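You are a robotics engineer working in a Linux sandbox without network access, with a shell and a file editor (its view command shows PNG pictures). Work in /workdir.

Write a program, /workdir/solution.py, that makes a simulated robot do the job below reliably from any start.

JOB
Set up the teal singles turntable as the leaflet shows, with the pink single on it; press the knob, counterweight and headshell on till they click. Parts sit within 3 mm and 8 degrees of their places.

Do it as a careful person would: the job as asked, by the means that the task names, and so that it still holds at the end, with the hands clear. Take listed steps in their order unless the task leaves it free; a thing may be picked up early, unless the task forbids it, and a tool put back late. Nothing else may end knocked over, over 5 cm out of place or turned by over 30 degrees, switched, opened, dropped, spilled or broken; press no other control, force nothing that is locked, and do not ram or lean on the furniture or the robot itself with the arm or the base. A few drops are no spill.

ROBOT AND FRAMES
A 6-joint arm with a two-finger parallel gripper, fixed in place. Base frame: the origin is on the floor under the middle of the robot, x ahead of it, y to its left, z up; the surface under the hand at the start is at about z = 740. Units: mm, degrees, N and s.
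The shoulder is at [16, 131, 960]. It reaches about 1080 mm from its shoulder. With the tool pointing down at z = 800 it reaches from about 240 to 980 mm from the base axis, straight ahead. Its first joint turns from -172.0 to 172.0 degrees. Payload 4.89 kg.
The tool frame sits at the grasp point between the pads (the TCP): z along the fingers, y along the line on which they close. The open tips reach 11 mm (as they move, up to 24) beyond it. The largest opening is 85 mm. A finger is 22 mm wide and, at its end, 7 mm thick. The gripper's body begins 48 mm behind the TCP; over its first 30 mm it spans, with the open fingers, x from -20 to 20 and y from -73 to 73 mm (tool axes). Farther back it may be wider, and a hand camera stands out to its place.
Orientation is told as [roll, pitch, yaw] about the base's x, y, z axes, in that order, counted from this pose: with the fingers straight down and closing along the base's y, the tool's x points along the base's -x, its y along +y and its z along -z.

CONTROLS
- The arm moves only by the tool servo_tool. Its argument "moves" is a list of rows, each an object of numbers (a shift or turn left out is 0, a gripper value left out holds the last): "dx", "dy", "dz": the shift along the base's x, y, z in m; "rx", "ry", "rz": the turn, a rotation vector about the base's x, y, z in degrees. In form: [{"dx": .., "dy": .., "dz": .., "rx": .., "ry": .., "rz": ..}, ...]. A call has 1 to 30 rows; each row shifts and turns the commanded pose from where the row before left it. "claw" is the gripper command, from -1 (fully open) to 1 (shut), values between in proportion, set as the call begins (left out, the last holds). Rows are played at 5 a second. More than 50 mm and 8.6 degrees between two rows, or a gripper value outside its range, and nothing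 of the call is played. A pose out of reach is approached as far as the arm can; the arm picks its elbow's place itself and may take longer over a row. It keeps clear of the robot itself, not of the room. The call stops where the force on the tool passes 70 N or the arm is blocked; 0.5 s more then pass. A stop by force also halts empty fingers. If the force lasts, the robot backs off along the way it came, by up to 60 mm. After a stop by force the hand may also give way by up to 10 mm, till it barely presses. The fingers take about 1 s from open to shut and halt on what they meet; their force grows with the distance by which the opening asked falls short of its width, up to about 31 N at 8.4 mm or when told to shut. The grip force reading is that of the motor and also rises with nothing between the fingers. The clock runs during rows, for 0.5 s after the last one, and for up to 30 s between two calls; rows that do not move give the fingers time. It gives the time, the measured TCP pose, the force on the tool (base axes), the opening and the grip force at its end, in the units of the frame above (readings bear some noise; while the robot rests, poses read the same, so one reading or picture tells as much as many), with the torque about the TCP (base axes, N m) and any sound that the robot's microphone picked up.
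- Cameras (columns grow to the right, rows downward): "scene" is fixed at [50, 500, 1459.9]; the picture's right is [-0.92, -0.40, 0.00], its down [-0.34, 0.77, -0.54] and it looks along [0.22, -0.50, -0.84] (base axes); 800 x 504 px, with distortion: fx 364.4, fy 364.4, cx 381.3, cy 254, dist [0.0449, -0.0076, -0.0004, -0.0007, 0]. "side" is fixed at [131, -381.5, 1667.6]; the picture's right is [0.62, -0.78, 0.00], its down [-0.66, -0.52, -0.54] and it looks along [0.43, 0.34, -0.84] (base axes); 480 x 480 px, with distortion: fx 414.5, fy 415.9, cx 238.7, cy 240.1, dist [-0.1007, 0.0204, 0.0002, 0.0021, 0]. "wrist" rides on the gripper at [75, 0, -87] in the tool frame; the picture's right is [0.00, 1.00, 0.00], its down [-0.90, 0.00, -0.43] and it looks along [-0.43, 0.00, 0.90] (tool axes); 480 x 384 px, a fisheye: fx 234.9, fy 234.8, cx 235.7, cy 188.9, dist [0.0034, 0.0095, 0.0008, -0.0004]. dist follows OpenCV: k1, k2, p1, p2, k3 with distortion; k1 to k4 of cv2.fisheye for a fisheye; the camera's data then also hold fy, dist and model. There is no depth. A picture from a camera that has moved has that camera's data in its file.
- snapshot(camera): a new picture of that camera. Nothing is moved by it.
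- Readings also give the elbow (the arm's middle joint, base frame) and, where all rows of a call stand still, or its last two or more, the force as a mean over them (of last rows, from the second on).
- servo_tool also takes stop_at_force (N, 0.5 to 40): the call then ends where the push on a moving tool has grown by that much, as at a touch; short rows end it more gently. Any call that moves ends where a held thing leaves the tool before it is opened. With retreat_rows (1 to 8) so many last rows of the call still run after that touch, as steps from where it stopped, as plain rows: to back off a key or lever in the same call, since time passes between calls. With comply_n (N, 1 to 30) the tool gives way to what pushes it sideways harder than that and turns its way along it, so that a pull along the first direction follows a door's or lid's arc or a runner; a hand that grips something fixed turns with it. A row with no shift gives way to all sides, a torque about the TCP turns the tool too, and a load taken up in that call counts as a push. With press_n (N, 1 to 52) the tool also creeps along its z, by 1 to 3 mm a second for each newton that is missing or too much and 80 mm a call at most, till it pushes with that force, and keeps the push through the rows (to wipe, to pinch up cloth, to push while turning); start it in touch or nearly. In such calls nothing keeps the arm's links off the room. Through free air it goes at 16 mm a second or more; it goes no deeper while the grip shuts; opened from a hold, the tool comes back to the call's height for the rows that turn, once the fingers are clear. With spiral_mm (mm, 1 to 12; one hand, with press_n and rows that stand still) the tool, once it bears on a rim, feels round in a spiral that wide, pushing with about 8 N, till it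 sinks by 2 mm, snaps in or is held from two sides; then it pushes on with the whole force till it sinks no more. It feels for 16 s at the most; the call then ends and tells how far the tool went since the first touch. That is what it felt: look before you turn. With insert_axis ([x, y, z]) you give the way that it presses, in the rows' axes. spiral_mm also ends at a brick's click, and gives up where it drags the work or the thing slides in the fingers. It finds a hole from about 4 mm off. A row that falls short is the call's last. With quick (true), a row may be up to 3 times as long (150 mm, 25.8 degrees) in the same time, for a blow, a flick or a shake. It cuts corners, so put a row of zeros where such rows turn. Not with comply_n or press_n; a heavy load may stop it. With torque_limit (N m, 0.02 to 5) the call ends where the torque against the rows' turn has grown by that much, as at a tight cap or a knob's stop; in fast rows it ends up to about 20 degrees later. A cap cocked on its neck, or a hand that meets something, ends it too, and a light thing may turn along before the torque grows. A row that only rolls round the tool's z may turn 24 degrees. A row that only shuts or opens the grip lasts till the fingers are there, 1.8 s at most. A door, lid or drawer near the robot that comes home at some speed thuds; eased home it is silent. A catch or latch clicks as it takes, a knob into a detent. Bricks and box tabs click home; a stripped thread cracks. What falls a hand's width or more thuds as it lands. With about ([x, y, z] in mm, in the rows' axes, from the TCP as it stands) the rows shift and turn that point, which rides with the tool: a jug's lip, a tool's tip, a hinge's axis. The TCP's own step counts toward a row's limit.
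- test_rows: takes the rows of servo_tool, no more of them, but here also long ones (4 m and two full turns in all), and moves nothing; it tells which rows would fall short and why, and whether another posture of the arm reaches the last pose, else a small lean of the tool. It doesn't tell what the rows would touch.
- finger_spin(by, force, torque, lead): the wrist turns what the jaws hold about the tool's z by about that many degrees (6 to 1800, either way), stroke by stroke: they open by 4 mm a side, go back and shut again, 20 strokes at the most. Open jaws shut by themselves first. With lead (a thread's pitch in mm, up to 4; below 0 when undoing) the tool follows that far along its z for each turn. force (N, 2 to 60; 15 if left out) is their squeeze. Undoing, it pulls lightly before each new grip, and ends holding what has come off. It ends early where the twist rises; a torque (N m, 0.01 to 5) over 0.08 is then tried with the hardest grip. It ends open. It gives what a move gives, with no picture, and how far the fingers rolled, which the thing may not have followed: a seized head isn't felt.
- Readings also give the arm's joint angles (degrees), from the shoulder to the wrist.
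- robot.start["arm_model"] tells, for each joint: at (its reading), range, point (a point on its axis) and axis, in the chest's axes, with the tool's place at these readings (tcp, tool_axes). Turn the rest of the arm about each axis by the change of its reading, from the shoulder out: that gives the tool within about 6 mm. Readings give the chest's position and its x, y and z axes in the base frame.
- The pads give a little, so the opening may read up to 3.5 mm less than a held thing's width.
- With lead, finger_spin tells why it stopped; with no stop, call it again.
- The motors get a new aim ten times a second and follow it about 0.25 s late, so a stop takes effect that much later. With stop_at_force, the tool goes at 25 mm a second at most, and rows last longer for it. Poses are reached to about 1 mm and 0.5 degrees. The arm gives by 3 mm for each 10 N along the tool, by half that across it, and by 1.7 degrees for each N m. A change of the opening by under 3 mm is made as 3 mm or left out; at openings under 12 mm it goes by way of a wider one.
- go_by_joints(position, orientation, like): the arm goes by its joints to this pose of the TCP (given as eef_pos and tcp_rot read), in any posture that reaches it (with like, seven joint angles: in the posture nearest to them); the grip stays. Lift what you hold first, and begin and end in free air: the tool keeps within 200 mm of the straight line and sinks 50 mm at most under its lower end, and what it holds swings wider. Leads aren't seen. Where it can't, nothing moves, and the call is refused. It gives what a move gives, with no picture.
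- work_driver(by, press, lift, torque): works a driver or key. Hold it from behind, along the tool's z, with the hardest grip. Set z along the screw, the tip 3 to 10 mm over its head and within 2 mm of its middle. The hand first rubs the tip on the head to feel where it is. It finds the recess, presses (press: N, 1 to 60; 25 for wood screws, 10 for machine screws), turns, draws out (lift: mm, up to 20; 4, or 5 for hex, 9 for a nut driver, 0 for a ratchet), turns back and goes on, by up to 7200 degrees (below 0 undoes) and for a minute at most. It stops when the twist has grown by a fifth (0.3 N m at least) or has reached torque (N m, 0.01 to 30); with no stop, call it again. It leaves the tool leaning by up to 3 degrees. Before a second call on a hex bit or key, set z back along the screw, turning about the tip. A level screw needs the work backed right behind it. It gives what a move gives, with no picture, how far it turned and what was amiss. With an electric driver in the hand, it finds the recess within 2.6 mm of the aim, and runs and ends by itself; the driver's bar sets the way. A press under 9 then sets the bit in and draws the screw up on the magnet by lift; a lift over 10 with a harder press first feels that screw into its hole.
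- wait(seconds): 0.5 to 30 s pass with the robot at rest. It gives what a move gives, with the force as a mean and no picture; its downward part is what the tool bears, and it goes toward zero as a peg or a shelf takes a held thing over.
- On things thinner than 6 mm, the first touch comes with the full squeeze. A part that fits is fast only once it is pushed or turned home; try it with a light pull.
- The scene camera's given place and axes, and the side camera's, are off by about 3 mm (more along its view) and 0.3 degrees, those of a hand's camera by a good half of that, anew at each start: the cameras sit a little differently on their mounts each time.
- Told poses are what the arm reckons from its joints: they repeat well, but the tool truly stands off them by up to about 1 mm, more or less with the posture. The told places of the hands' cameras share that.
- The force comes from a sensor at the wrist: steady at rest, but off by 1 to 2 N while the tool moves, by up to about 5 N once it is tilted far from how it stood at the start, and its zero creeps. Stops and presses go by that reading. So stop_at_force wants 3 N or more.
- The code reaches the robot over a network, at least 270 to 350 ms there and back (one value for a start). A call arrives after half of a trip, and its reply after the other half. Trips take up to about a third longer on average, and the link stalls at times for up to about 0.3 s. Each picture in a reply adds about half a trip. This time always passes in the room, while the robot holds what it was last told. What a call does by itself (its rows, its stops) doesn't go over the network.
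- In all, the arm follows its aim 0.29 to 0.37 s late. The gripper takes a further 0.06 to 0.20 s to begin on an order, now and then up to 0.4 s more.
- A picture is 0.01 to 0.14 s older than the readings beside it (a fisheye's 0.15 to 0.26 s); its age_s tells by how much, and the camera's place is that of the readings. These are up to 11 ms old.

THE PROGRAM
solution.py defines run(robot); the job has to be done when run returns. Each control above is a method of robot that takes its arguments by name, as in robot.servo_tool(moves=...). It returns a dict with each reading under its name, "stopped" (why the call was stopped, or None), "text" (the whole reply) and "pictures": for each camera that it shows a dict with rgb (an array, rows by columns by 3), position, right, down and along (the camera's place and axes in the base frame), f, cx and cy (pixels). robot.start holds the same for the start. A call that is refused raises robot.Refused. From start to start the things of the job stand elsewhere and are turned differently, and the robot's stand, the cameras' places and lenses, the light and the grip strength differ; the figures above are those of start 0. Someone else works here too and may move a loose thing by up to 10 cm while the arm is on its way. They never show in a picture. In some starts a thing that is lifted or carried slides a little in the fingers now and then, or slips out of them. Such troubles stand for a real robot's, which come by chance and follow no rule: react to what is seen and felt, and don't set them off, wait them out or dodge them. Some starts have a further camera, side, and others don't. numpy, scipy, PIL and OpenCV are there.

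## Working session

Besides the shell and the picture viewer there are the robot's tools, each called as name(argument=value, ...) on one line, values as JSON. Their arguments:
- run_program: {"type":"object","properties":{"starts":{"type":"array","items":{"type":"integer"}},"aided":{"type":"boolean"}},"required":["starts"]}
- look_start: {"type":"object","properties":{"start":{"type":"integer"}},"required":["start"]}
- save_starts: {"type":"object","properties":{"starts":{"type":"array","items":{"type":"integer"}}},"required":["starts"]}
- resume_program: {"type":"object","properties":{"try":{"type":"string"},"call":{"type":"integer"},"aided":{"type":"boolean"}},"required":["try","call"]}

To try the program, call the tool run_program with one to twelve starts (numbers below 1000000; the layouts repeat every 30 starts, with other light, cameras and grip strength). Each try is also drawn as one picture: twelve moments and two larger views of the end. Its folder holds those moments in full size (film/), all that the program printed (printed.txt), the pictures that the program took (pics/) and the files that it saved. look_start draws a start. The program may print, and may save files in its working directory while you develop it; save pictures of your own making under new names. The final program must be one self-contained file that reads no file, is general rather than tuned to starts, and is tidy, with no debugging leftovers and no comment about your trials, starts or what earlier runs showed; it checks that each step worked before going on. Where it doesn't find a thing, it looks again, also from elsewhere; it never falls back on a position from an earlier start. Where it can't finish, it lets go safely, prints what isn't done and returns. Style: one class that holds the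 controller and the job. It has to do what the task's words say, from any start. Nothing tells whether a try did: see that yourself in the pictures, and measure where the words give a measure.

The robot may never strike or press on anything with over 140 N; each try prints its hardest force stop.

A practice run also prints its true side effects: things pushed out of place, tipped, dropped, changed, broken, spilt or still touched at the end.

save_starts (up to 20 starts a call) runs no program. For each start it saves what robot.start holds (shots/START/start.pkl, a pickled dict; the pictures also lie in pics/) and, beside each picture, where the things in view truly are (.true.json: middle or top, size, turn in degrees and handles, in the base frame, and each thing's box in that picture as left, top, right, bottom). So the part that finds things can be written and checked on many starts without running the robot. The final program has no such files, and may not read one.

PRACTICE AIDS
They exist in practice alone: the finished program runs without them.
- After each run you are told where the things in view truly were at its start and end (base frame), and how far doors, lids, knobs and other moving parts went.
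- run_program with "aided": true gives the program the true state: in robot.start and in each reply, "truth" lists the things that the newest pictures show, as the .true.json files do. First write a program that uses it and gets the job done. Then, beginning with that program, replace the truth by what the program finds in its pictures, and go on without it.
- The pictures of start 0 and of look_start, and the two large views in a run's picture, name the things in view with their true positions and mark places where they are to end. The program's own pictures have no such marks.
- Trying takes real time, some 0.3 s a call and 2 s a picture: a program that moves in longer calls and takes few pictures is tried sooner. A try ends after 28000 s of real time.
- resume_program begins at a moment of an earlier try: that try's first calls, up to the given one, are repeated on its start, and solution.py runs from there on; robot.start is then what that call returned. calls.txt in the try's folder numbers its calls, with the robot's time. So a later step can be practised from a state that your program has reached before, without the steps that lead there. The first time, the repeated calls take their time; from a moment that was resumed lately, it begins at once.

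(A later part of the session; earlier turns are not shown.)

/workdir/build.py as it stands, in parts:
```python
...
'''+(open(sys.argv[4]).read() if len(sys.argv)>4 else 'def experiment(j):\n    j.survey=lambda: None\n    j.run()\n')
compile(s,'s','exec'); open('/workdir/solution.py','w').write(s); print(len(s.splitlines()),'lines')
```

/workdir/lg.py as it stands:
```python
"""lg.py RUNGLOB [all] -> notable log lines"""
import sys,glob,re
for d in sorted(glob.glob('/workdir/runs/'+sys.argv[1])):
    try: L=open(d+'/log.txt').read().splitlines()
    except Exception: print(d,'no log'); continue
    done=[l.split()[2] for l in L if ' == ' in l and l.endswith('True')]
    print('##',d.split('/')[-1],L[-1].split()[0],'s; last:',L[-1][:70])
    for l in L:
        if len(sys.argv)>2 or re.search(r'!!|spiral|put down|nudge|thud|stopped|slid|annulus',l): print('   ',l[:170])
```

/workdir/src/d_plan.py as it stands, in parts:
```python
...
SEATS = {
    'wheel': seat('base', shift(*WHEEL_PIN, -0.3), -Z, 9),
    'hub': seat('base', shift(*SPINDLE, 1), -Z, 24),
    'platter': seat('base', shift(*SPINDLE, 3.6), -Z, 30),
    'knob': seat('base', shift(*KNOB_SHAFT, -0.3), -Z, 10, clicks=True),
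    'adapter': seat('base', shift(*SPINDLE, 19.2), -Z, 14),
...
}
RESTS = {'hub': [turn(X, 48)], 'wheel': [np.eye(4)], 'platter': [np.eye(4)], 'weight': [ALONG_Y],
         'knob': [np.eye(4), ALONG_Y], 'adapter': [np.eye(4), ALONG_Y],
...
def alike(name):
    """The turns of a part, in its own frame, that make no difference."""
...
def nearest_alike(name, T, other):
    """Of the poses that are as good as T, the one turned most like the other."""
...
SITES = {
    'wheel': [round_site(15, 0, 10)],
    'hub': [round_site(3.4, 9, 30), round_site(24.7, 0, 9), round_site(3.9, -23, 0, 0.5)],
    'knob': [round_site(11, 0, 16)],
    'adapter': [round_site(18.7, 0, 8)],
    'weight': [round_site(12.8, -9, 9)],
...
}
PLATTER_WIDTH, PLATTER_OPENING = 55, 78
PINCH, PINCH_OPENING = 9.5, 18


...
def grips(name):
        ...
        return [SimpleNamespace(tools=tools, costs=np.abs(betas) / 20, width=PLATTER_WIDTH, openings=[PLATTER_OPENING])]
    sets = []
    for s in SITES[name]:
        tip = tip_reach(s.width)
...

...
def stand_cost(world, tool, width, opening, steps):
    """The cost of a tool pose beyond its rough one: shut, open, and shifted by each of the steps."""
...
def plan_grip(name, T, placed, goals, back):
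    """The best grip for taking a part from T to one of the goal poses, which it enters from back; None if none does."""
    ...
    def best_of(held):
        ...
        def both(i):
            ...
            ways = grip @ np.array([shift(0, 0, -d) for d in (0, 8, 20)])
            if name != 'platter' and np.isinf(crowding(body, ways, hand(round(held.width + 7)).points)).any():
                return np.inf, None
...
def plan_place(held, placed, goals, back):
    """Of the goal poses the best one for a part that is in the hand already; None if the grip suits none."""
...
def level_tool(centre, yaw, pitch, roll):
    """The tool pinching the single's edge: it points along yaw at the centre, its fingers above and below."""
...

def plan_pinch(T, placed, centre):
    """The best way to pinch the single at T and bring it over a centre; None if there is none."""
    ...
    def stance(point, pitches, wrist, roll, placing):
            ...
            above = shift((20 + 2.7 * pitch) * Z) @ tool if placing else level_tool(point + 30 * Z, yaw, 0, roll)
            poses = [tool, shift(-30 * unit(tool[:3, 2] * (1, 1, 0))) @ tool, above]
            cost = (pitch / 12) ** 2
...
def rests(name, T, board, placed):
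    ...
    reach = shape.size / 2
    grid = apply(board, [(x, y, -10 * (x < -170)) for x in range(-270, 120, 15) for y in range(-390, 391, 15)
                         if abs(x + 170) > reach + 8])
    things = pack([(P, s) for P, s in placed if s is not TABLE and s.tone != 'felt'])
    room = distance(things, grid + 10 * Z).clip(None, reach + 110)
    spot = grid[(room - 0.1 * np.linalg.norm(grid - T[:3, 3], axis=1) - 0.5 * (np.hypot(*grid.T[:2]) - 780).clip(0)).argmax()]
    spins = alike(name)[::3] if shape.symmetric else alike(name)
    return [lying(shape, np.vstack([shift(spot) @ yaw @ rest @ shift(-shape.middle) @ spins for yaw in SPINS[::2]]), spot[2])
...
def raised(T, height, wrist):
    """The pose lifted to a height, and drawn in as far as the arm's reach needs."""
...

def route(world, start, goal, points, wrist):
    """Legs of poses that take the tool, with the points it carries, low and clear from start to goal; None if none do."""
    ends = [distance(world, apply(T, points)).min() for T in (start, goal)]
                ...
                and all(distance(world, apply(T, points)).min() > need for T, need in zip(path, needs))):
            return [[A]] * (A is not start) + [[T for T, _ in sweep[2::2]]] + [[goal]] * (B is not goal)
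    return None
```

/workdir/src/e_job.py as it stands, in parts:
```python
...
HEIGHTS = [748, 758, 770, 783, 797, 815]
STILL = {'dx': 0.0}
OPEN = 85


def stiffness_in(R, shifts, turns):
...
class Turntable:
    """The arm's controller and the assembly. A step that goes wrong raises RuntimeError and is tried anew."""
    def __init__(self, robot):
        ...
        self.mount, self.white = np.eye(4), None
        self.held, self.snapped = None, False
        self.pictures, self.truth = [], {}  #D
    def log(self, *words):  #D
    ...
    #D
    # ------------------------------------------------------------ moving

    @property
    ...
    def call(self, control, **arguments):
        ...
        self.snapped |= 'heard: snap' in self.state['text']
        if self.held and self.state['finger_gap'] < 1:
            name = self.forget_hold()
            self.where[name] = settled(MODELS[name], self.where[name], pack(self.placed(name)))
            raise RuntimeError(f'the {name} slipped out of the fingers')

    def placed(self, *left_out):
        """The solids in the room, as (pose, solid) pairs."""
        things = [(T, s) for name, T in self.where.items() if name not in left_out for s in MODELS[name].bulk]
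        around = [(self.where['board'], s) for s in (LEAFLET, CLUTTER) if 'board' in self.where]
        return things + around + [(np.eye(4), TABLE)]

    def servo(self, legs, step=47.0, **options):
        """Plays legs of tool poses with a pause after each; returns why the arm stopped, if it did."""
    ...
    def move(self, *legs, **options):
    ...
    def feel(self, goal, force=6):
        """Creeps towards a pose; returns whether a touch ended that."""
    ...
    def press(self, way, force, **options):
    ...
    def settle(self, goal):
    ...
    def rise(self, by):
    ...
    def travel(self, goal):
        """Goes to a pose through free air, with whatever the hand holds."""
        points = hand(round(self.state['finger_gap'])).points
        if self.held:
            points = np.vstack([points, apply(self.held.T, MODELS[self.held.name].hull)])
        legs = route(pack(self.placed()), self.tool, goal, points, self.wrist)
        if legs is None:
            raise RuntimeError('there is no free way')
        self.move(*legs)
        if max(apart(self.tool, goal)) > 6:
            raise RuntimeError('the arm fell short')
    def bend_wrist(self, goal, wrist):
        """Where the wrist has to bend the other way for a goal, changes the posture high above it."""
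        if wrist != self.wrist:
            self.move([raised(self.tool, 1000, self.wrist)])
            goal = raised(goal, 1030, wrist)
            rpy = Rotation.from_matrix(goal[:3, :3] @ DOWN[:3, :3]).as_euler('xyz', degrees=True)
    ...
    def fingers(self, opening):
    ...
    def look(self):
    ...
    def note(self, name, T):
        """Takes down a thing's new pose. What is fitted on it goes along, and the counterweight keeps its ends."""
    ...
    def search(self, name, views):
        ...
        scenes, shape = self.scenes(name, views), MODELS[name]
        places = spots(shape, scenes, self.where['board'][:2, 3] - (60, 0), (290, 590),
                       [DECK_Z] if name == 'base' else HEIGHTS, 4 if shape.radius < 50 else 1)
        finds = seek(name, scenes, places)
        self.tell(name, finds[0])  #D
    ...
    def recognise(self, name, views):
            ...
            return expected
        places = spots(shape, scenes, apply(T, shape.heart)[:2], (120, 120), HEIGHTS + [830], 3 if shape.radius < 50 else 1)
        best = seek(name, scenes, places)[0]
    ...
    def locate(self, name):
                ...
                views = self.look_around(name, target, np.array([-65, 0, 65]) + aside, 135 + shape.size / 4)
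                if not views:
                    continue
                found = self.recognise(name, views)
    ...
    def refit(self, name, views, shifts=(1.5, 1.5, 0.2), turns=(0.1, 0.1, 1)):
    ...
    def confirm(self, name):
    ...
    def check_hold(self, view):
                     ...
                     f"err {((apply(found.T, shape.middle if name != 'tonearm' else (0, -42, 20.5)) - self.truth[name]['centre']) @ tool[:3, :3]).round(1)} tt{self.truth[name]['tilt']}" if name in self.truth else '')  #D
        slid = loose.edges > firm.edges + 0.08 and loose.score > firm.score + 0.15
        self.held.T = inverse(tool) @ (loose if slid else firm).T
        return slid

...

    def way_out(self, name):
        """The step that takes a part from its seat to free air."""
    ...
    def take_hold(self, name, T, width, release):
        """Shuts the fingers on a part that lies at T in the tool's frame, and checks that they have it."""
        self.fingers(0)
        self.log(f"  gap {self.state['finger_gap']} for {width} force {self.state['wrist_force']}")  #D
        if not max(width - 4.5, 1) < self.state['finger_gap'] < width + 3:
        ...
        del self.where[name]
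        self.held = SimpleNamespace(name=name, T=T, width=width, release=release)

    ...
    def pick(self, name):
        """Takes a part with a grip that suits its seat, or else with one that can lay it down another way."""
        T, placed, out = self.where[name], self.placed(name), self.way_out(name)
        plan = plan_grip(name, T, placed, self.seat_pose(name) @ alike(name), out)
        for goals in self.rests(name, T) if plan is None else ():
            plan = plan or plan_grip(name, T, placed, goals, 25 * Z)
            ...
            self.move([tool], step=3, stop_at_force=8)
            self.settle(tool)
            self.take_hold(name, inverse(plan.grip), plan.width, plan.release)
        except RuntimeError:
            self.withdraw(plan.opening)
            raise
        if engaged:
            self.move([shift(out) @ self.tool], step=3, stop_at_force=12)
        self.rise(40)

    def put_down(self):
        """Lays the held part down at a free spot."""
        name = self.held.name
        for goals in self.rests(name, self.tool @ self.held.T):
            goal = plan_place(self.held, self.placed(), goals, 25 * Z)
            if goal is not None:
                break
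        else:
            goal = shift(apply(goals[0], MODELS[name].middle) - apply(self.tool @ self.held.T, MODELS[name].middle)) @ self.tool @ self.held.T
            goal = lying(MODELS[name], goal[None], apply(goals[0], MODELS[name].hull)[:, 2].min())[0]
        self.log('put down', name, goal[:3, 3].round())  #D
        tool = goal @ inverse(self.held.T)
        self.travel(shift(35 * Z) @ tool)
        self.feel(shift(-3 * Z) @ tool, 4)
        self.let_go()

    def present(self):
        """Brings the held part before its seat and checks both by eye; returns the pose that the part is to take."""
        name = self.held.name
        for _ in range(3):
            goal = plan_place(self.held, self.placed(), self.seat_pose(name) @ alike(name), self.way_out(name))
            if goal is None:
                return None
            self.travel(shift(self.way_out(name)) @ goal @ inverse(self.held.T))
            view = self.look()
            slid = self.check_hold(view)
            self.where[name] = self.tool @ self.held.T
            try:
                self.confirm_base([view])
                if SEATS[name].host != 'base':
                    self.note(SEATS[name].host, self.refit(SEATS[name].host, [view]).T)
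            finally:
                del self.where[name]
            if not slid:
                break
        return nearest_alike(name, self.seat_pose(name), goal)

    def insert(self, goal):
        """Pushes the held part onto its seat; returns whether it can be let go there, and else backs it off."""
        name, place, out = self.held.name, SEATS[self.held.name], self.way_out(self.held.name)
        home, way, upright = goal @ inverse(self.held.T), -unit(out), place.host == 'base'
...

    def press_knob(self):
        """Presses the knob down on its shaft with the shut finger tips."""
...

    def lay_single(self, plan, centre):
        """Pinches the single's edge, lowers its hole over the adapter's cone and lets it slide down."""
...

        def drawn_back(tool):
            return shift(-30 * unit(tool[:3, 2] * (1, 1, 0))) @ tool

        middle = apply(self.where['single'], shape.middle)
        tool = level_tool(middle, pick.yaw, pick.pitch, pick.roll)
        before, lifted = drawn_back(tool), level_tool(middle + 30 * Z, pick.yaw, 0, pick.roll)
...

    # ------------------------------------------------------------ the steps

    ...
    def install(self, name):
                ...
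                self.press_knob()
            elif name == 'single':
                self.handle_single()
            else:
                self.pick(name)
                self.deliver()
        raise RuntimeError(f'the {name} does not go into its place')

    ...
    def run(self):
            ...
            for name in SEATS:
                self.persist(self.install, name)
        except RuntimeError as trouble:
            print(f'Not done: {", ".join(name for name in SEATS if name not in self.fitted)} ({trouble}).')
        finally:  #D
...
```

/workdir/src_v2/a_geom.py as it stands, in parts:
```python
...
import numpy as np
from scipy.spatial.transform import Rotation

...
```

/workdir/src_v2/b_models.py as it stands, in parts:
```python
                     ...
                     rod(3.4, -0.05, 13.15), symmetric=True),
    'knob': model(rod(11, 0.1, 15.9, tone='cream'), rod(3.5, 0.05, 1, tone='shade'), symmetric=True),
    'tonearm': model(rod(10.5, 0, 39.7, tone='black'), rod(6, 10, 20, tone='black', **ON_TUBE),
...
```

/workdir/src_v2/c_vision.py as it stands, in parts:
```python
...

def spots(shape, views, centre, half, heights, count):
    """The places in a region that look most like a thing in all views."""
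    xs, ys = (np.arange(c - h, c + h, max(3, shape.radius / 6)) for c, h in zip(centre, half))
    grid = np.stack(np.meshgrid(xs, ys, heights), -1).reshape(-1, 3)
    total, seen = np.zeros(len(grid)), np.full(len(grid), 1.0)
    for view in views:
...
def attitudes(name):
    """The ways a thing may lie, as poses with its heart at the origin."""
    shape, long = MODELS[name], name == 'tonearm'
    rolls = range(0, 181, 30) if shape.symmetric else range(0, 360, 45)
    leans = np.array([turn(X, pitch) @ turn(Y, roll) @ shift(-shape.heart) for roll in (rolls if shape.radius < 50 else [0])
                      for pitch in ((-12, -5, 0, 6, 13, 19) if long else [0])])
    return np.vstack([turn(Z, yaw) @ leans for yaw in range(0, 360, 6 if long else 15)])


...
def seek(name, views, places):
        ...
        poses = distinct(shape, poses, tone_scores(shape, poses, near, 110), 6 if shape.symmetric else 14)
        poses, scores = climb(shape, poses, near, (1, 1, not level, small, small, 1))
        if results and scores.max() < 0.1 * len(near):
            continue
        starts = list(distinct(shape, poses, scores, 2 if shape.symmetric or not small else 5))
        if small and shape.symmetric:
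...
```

View /workdir/v/s.png

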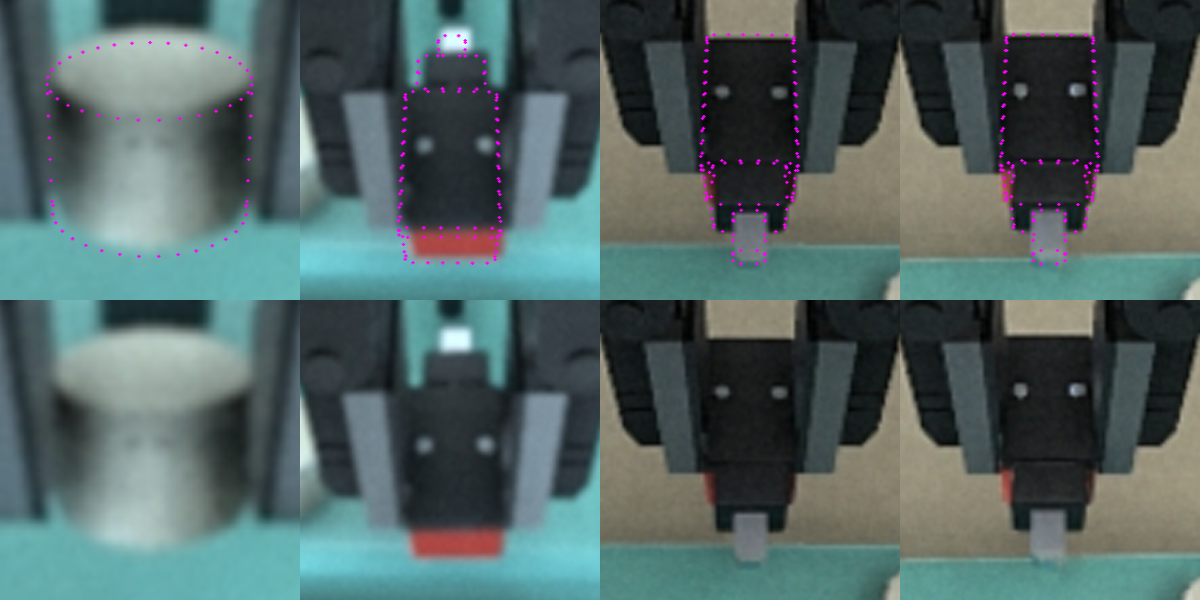

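```bash
cd /workdir && python - <<'E'
def sub(p,*pairs):
    s=open(p).read()
    for a,b in pairs:
        assert s.count(a)==1,(p,a,s.count(a))
        s=s.replace(a,b)
    open(p,'w').write(s)
sub('src/a_geom.py',("from scipy.spatial.transform import Rotation","from scipy.ndimage import minimum_filter1d\nfrom scipy.spatial.transform import Rotation"))
sub('src/b_models.py',("rod(11, 0.1, 15.9, tone='cream')","rod(10.8, 0.1, 15.9, tone='cream')"))
sub('src/c_vision.py',
('''def spots(shape, views, centre, half, heights, count):
    """The places in a region that look most like a thing in all views."""
    xs, ys = (np.arange(c - h, c + h, max(3, shape.radius / 6)) for c, h in zip(centre, half))
    grid = np.stack(np.meshgrid(xs, ys, heights), -1).reshape(-1, 3)
''','''def spots(shape, views, centre, half, heights, barred, count):
    """The places in a region, within reach and outside the barred solids, that look most like a thing in all views."""
    xs, ys = (np.arange(c - h, c + h, max(3, shape.radius / 6)) for c, h in zip(centre, half))
    grid = np.stack(np.meshgrid(xs, ys, heights), -1).reshape(-1, 3)
    grid = grid[(distance(barred, grid) > 0) & (np.hypot(*grid.T[:2]) < 1100)]
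'''),
('''    shape, long = MODELS[name], name == 'tonearm'
    rolls = range(0, 181, 30) if shape.symmetric else range(0, 360, 45)
    leans = np.array([turn(X, pitch) @ turn(Y, roll) @ shift(-shape.heart) for roll in (rolls if shape.radius < 50 else [0])
                      for pitch in ((-12, -5, 0, 6, 13, 19) if long else [0])])
    return np.vstack([turn(Z, yaw) @ leans for yaw in range(0, 360, 6 if long else 15)])
''','''    rolls = {'base': [0], 'single': (0, 8, 16, 24), 'platter': (-16, 0, 16)}.get(
        name, range(0, 181, 30) if MODELS[name].symmetric else range(0, 360, 45))
    pitches = {'tonearm': (-12, -5, 0, 6, 13, 19), 'platter': (-16, 0, 16)}.get(name, [0])
    leans = np.array([turn(X, pitch) @ turn(Y, roll) @ shift(-MODELS[name].heart) for roll in rolls for pitch in pitches])
    return np.vstack([turn(Z, yaw) @ leans for yaw in range(0, 360, 6 if name == 'tonearm' else 15)])
'''),
("(1, 1, not level, small, small, 1))","(1, 1, not level, not level, not level, 1))"),
("2 if shape.symmetric or not small else 5))","2 if level or small and shape.symmetric else 5))"),
)
sub('src/d_plan.py',
("""RESTS = {'hub': [turn(X, 48)], 'wheel': [np.eye(4)], 'platter': [np.eye(4)], 'weight': [ALONG_Y],""",
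 """RESTS = {'hub': [turn(X, 48)], 'wheel': [np.eye(4)], 'platter': [np.eye(4)], 'single': [np.eye(4)], 'weight': [ALONG_Y],"""),
("""PLATTER_WIDTH, PLATTER_OPENING = 55, 78
""","""PLATTER_WIDTH, PLATTER_OPENING = 55, 78
SINGLE_WIDTH, SINGLE_OPENING = 72, 79
"""),
("""    sets = []
    for s in SITES[name]:""","""    if name == 'single':
        tool = shift(0, 87.5 - SINGLE_WIDTH / 2, 2.2 + tip_reach(SINGLE_WIDTH)) @ DOWN
        return [SimpleNamespace(tools=np.array([tool, tool @ turn(Z, 180)]), costs=np.zeros(2), width=SINGLE_WIDTH,
                                openings=[SINGLE_OPENING])]
    sets = []
    for s in SITES[name]:"""),
("if name != 'platter' and np.isinf(","if name in SITES and np.isinf("),
("""    spot = grid[(room - 0.1 * np.linalg.norm(grid - T[:3, 3], axis=1) - 0.5 * (np.hypot(*grid.T[:2]) - 780).clip(0)).argmax()]
""","""    awkward = 25 * (grid[:, 2] < BOARD_Z - 5) + 0.5 * (np.abs(np.hypot(*grid.T[:2]) - 660) - 120).clip(0)
    spot = grid[(room - awkward - 0.1 * np.linalg.norm(grid - T[:3, 3], axis=1)).argmax()]
"""),
("clip(None, reach + 110)","clip(None, reach + 80)"),
("for x in range(-270, 120, 15)","for x in range(-240, 120, 15)"),
('''def route(world, start, goal, points, wrist):
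    """Legs of poses that take the tool, with the points it carries, low and clear from start to goal; None if none do."""''',
'''def lowered(world, sweep, points, most):
    """The tool poses of a sweep, each let down as far as it and its neighbours stay clear."""
    def drop(T, housings):
        for by in np.arange(0, most, 8):
            down = -(by + 8) * Z
            if distance(world, apply(T, points) + down).min() < 17 or distance(world, housings + down).min() < 68:
                return by
        return most

    drops = minimum_filter1d([drop(*stance) for stance in sweep], 3)
    return [shift(-by * Z) @ T for by, (T, _) in zip(drops, sweep)]


def route(world, start, goal, points, wrist, low):
    """Legs of poses that take the tool, with the points it carries, clear from start to goal; None if none do.

    A low route keeps close above whatever it passes.
    """'''),
("""            return [[A]] * (A is not start) + [[T for T, _ in sweep[2::2]]] + [[goal]] * (B is not goal)
""","""            if low:
                return [lowered(world, sweep, points, lift) + [goal]]
            return [[A]] * (A is not start) + [[T for T, _ in sweep[2::2]]] + [[goal]] * (B is not goal)
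"""),
)
p='src/e_job.py'
sub(p,
("""OPEN = 85
""","""OPEN = 85
ASIDE = [(0, 0, 0), (0, 0, 0), (0, 0, 1.4), (0, 0, -1.4), (1.3, 0, 0.5), (-1.3, 0, 0.5)]
"""),
("""        if self.held and self.state['finger_gap'] < 1:
""","""        if self.held and (self.state['finger_gap'] < 1 or 'left the tool' in str(self.state['stopped'])):
"""),
("""            name = self.forget_hold()
""","""            name = self.forget_hold()
            self.log('lost at', self.where[name][:3, 3].round())  #D
"""),
("""        around = [(self.where['board'], s) for s in (LEAFLET, CLUTTER) if 'board' in self.where]
        return things + around + [(np.eye(4), TABLE)]
""","""        return things + self.surroundings()

    def surroundings(self):
        return [(self.where['board'], s) for s in (LEAFLET, CLUTTER) if 'board' in self.where] + [(np.eye(4), TABLE)]
"""),
('''        """Goes to a pose through free air, with whatever the hand holds."""''','''        """Goes to a pose through free air; a part in the hand is carried low and slowly."""'''),
("""self.tool, goal, points, self.wrist)
        if legs is None:
            raise RuntimeError('there is no free way')
        self.move(*legs)
""","""self.tool, goal, points, self.wrist, low=bool(self.held))
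        if legs is None:
            raise RuntimeError('there is no free way')
        if self.held: legs = self.spill(legs)  #D
        self.move(*legs, step=12 if self.held else 47)
"""),
("""    # ------------------------------------------------------------ moving
""","""    def spill(self, legs):  #D
        return legs  #D
    #D
    # ------------------------------------------------------------ moving
"""),
("""            self.move([raised(self.tool, 1000, self.wrist)])
""","""            if self.servo([[raised(self.tool, 1000, self.wrist)]], step=12 if self.held else 47) and self.tool[2, 3] < 940:
                raise RuntimeError('the arm could not rise')
"""),
("""self.where['board'][:2, 3] - (60, 0), (290, 590),
                       [DECK_Z] if name == 'base' else HEIGHTS, 4 if shape.radius < 50 else 1)
""","""self.where['board'][:2, 3] - (20, 0), (350, 630),
                       [DECK_Z] if name == 'base' else HEIGHTS, pack(self.surroundings()), 4 if shape.radius < 50 else 1)
"""),
("""(120, 120), HEIGHTS + [830], 3 if shape.radius < 50 else 1)""","""(120, 120), HEIGHTS + [830], pack(self.surroundings()),
                       3 if shape.radius < 50 else 1)"""),
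("""                if not views:
                    continue""","""                if len(views) < 2:
                    continue"""),
("""        slid = loose.edges > firm.edges + 0.08 and loose.score > firm.score + 0.15
        self.held.T = inverse(tool) @ (loose if slid else firm).T
""","""        slid = loose.edges > firm.edges + 0.08 and loose.score > firm.score + 0.15
        self.held.T = inverse(tool) @ (loose if slid or self.held.misses == 1 else firm).T
"""),
("""        self.fingers(0)
        self.log(f"  gap""","""        self.fingers(width - 5 if width == SINGLE_WIDTH else 0)
        self.log(f"  gap"""),
("width=width, release=release)","width=width, release=release, misses=0)"),
("""        T, placed, out = self.where[name], self.placed(name), self.way_out(name)
        plan = plan_grip(name, T, placed, self.seat_pose(name) @ alike(name), out)
""","""        T, placed, out = self.where[name], self.placed(name), self.way_out(name)
        plan = plan_grip(name, T, placed, self.goals(name), out)
"""),
("""            self.settle(tool)
            self.take_hold(name, inverse(plan.grip), plan.width, plan.release)
""","""            self.settle(tool)
            if name == 'single' and self.feel(tool @ shift(0, 0, 6), 3):
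                self.move([self.tool @ shift(0, 0, -1)])
            deeper = (inverse(tool) @ self.tool)[2, 3] if name == 'single' else 0
            self.take_hold(name, shift(0, 0, -deeper) @ inverse(plan.grip), plan.width, plan.release)
"""),
("""        self.rise(40)

    def put_down""","""        world, points = pack(self.placed()), apply(self.tool @ self.held.T, MODELS[name].hull)
        self.rise(next((by for by in (18, 25, 32) if distance(world, points + by * Z).min() > 12), 40))

    def put_down"""),
("""    def way_out(self, name):""",'''    def goals(self, name):
        """The poses in which a held part may be let go. The single, held by its hole, is let go above the adapter."""
        return shift(0, 0, 18 if name == 'single' else 0) @ self.seat_pose(name) @ alike(name)

    def way_out(self, name):'''),
)
s=open(p).read()
a=s.index("    def put_down"); b=s.index("    def press_knob")
s=s[:a]+'''    def put_down(self):
        """Lays the held part down at a free spot; where its grip suits no way of lying, as it is."""
        name, shape, T = self.held.name, MODELS[self.held.name], self.tool @ self.held.T
        ways = self.rests(name, T)
        goal = next((goal for goal in (plan_place(self.held, self.placed(), goals, 25 * Z) for goals in ways) if goal is not None), None)
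        if goal is None:
            goal = shift(apply(ways[0][0], shape.middle) - apply(T, shape.middle) + 70 * Z) @ T
        self.log('put down', name, goal[:3, 3].round())  #D
        tool = goal @ inverse(self.held.T)
        self.travel(shift(30 * Z) @ tool)
        self.feel(shift((TABLE_Z - 3 - apply(goal, shape.hull)[:, 2].min()) * Z) @ tool, 4)
        self.let_go()

    def present(self):
        """Brings the held part before its seat and checks both by eye; returns the pose that the part is to take."""
        name = self.held.name
        for _ in range(3):
            goal = plan_place(self.held, self.placed(), self.goals(name), self.way_out(name))
            if goal is None:
                return None
            self.travel(shift(self.way_out(name)) @ goal @ inverse(self.held.T))
            view = self.look()
            slid = self.check_hold(view)
            self.where[name] = self.tool @ self.held.T
            try:
                self.confirm_base([view])
                if SEATS[name].host != 'base':
                    self.note(SEATS[name].host, self.refit(SEATS[name].host, [view]).T)
            finally:
                del self.where[name]
            if not slid:
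                break
        return nearest_alike(name, self.goals(name)[0], goal)

    def insert(self, goal):
        """Pushes the held part onto its seat; returns whether it can be let go there, and else backs it off."""
        name, place, out = self.held.name, SEATS[self.held.name], self.way_out(self.held.name)
        home, way = goal @ inverse(self.held.T), -unit(out)
        if place.host != 'base':
            home = shift(self.where[place.host][:3, :3] @ ASIDE[self.held.misses]) @ home

        def entered():
            self.log(f"  short {(home - self.tool)[:3, 3] @ way:.1f} off {(self.tool - home)[:3, 3].round(1)}", self.state['wrist_force'])  #D
            return place.length - (home - self.tool)[:3, 3] @ way

        self.settle(shift(-(place.length + 4) * way) @ home)
        self.snapped = False
        self.feel(shift(1.5 * way) @ home)
        if place.host == 'base':
            if entered() < 3 and not self.snapped:
                self.press(way, 8, spiral_mm=4)
                self.log('  spiral')  #D
            for force in (8, 12, 16, 20) if place.clicks else ():
                if not self.snapped and 3 < entered() < place.length + 3:
                    self.press(way, force)
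        elif entered() > 1 and not self.snapped:
            self.feel(shift(min(3, 7 + entered() - place.length) * way) @ home, 7)
        if self.snapped or place.host == 'base' and entered() > 3:
            return True
        if name == 'weight' and entered() > place.length - 8:
            self.held.T = self.held.T @ turn(X, 180)
            self.log('  flip the weight')  #D
        else:
            self.held.misses += 1
            self.log('  missed')  #D
        self.move([shift(out) @ home], step=3, stop_at_force=8)
        return False

    def deliver(self):
        """Fits the held part; where that doesn't work with this grip, lays it down to be taken anew."""
        name = self.held.name
        for _ in range(2 if SEATS[name].host == 'base' else len(ASIDE)):
            goal = self.present()
            if goal is None:
                break
            if self.insert(goal):
                if SEATS[name].clicks and self.snapped:
                    self.fitted.append(name)
                self.let_go()
                self.where[name] = nearest_alike(name, self.seat_pose(name), goal)
                return
        self.put_down()

'''+s[b:]
a=s.index("    def lay_single"); b=s.index("    # ------------------------------------------------------------ the steps")
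s=s[:a]+'''    def pinch_single(self, stance):
        """Takes the single off its stand by the edge."""
        middle = apply(self.where['single'], MODELS['single'].middle)
        tool, lifted = (level_tool(middle + up * Z, stance.yaw, pitch, stance.roll) for up, pitch in ((0, stance.pitch), (30, 0)))
        before = drawn_back(tool)
        self.fingers(PINCH_OPENING)
        self.bend_wrist(before, stance.wrist)
        self.travel(raised(before, before[2, 3] + 50, stance.wrist))
        self.confirm('single')
        try:
            self.move([before], step=15)
            self.settle(before)
            self.move([tool], step=3, stop_at_force=6)
            self.settle(tool)
            self.take_hold('single', inverse(lifted) @ shift(middle + 30 * Z - MODELS['single'].middle), 2, PINCH_OPENING)
        except RuntimeError:
            self.fingers(PINCH_OPENING)
            self.move([before], step=10)
            raise
        self.held.stance = None
        self.move([lifted], step=4)
        self.look()  #D

    def lay_single(self):
        """Lowers the pinched single's hole over the adapter's cone and lets it slide down."""
        stance = self.pinch.place
        tool = level_tool(apply(self.where['base'], OVER_CONE), stance.yaw, stance.pitch, stance.roll)
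        above = shift((20 + 2.7 * stance.pitch) * Z) @ tool
        self.bend_wrist(above, stance.wrist)
        self.travel(above)
        self.look()  #D
        self.settle(above)
        self.servo([[tool]], step=2, stop_at_force=8)
        self.log(f"  gap {self.state['finger_gap']} force {self.state['wrist_force']} off {(self.tool - tool)[:3, 3].round(1)}")  #D
        self.forget_hold()
        self.where['single'] = self.seat_pose('single')
        self.fingers(PINCH_OPENING)
        self.move([drawn_back(self.tool)], step=10)
        self.rise(70)
        self.fingers(OPEN)

    def nudge_single(self):
        """Pushes the single's low edge towards the spindle till its hole drops over the adapter."""
        T, seat = self.where['single'], self.seat_pose('single')
        off = (T - seat)[:3, 3] * (1, 1, 0)
        out = unit(off + 40 * T[:3, 2] * (1, 1, 0))
        reach = np.linalg.norm(off) + 10
        world = pack(self.placed('single'))
        tools = [tool_at(seat[:3, 3] + (87 + half) * out + (tip_reach(0) - 8) * Z, heading(out) + yaw)
                 for yaw, half in ((0, 11), (90, 7.5), (180, 11), (270, 7.5))]
        costs = [stand_cost(world, tool, 0, 0, [reach * out, reach * out + 45 * Z]) for tool in tools]
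        if min(costs) == np.inf:
            raise RuntimeError('there is no room beside the single')
        tool = tools[np.argmin(costs)]
        self.log('nudge', reach - 10, out.round(2))  #D
        self.fingers(0)
        self.travel(shift(reach * out + 45 * Z) @ tool)
        self.move([shift(reach * out) @ tool], step=3, stop_at_force=5)
        self.feel(tool, 4)
        self.move([shift(6 * out) @ self.tool])
        self.rise(60)
        self.fingers(OPEN)
        self.where['single'] = seat

    def handle_single(self):
        """The single is nudged where it hangs on the adapter, pinched on its stand, and else taken by hole and edge."""
        T, centre = self.where['single'], apply(self.where['base'], OVER_CONE)
        if np.linalg.norm(T[:3, 3] - centre) < 30:
            return self.nudge_single()
        level = angle_between(T[:3, 2], Z) < 4
        self.pinch = plan_pinch(T, self.placed('single'), centre) if level else None
        if self.pinch:
            self.log('plan single', [(s.yaw, s.pitch, s.wrist, s.roll) for s in (self.pinch.pick, self.pinch.place)])  #D
            self.pinch_single(self.pinch.pick)
            return self.lay_single()
        self.log('annulus')  #D
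        self.pick('single')
        goal = self.present()
        if goal is None:
            return self.put_down()
        self.settle(shift(8 * Z) @ goal @ inverse(self.held.T))
        self.feel(goal @ inverse(self.held.T), 4)
        self.let_go()
        self.where['single'] = self.seat_pose('single')

'''+s[b:]
s=s.replace("        self.held.stance = None\n","")
s=s.replace("self.held, self.snapped = None, False","self.held, self.pinch, self.snapped = None, None, False")
s=s.replace("""        if self.held:
            self.put_down()
        self.fingers(OPEN)
""","""        if self.held and self.held.name == 'single' and self.pinch:
            self.lay_single()
        elif self.held:
            self.put_down()
        self.fingers(OPEN)
""")
s=s.replace("""                self.persist(self.install, name)
""","""                self.persist(self.install, name)
            self.persist(self.inspect, 'weight')
""")
open(p,'w').write(s)
sub('src/d_plan.py',("PINCH, PINCH_OPENING = 9.5, 18\n","PINCH, PINCH_OPENING, OVER_CONE = 9.5, 18, (*SPINDLE, 30)\n"),
("def plan_pinch(","""def drawn_back(tool):
    return shift(-30 * unit(tool[:3, 2] * (1, 1, 0))) @ tool


def plan_pinch("""),
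("[tool, shift(-30 * unit(tool[:3, 2] * (1, 1, 0))) @ tool, above]","[tool, drawn_back(tool), above]"))
E
cat > spill.py <<'E'

# practice harness: let go of parts in mid-carry, to exercise the recovery
def _spill(self, legs):
    name=self.held.name; n=self.spilled.get(name,0)
    if name not in SPILL or n>=1 or len(legs[0])<6: return legs
    self.spilled[name]=n+1
    k=int(self.rng.integers(2,len(legs[0])-3))
    self.move(legs[0][:k],step=12)
    self.log('SPILL',name,k,len(legs[0]),(self.tool@self.held.T)[:3,3].round())
    P=legs[0][k:k+2]; rows=[];at=self.tool
    for g in P:
        r=np.r_[(g-at)[:3,3]/2000,0,0,0].clip(-.012,.012); rows+=[dict(zip(('dx','dy','dz'),r.tolist()))]*2; at=g
    self.state={**self.state,**self.robot.servo_tool(moves=rows,claw=-1 if self.held.width>40 else 1-2*(self.held.width+25)/85)}
    self.forget_hold(); self.where[name]=settled(MODELS[name],self.where[name],pack(self.placed(name)))
    raise RuntimeError('spilled')
Turntable.spill=_spill
_init=Turntable.__init__
def _i(self,robot):
    _init(self,robot); self.spilled={}; self.rng=np.random.default_rng(int(robot.start['pictures']['wrist']['rgb'].sum())%100000)
Turntable.__init__=_i
SPILL=set(SEATS)
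E
sed -i "s|^compile(s|if 'spill' in sys.argv: s+=open('/workdir/spill.py').read()\ncompile(s|" build.py && sed -i "s/!!|spiral/!!|SPILL|lost|missed|flip|spiral/" lg.py && python build.py spill
```

```text
1811 lines
```

```bash
cd /workdir && ls && cat build.py && cat spill.py && wc -l src/*.py solution.py
```

```text
build.py
camlib.py
collect.py
crop.py
data.py
dev.py
full.py
lg.py
lib0.py
meas.py
mont.py
pics
runs
rv.py
shots
solution.py
spill.py
src
src_old
src_v1
src_v2
start0
t1.py
t10.py
t11.py
t12.py
t13.py
t2.py
t3.py
t4.py
t5.py
t6.py
t7.py
t8.py
t9.py
tab.py
tones.pkl
up.py
v
x1.py
x2.py
"""build.py [final] | [resume RUN PIC [extra.py]]"""
import glob,sys,re,pickle
s=''.join(open(f).read() for f in sorted(glob.glob('/workdir/src/[a-e]_*.py')))
if 'final' in sys.argv: s=''.join(l for l in s.splitlines(True) if not l.rstrip().endswith('#D'))
else: s=s.replace('X, Y, Z = np.eye(3)\n','X, Y, Z = np.eye(3)\nnp.set_printoptions(suppress=True)\n')
if 'resume' in sys.argv:
    d=glob.glob('/workdir/runs/'+sys.argv[2])[0]; p=int(sys.argv[3]); L=pickle.load(open(d+'/log.pkl','rb'))
    snaps=[l.split()[0] for l in open(d+'/calls.txt') if 'snapshot' in l]; off=len(snaps)-len(L)
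    st=L[min(p,len(L)-1)]; print('call',snaps[p-1+off],'offset',off,st.get('fitted'))
    s+=f'''
import pickle
def run(robot):
    j=Turntable(robot); st=pickle.loads({pickle.dumps({k:st.get(k) for k in ('where','mount','white','fitted')})!r})
    j.where,j.mount,j.white=st['where'],st['mount'],st['white']; j.fitted=st['fitted'] or []
    j.state=robot.wait(seconds=0.5)
    try: experiment(j)
    finally: pickle.dump(j.pictures, open('log.pkl', 'wb'))
'''+(open(sys.argv[4]).read() if len(sys.argv)>4 else 'def experiment(j):\n    j.survey=lambda: None\n    j.run()\n')
if 'spill' in sys.argv: s+=open('/workdir/spill.py').read()
compile(s,'s','exec'); open('/workdir/solution.py','w').write(s); print(len(s.splitlines()),'lines')

# practice harness: let go of parts in mid-carry, to exercise the recovery
def _spill(self, legs):
    name=self.held.name; n=self.spilled.get(name,0)
    if name not in SPILL or n>=1 or len(legs[0])<6: return legs
    self.spilled[name]=n+1
    k=int(self.rng.integers(2,len(legs[0])-3))
    self.move(legs[0][:k],step=12)
    self.log('SPILL',name,k,len(legs[0]),(self.tool@self.held.T)[:3,3].round())
    P=legs[0][k:k+2]; rows=[];at=self.tool
    for g in P:
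        r=np.r_[(g-at)[:3,3]/2000,0,0,0].clip(-.012,.012); rows+=[dict(zip(('dx','dy','dz'),r.tolist()))]*2; at=g
    self.state={**self.state,**self.robot.servo_tool(moves=rows,claw=-1 if self.held.width>40 else 1-2*(self.held.width+25)/85)}
    self.forget_hold(); self.where[name]=settled(MODELS[name],self.where[name],pack(self.placed(name)))
    raise RuntimeError('spilled')
Turntable.spill=_spill
_init=Turntable.__init__
def _i(self,robot):
    _init(self,robot); self.spilled={}; self.rng=np.random.default_rng(int(robot.start['pictures']['wrist']['rgb'].sum())%100000)
Turntable.__init__=_i
SPILL=set(SEATS)
   221 src/a_geom.py
   144 src/b_models.py
   425 src/c_vision.py
   322 src/d_plan.py
   677 src/e_job.py
  1811 solution.py
  3600 total
```

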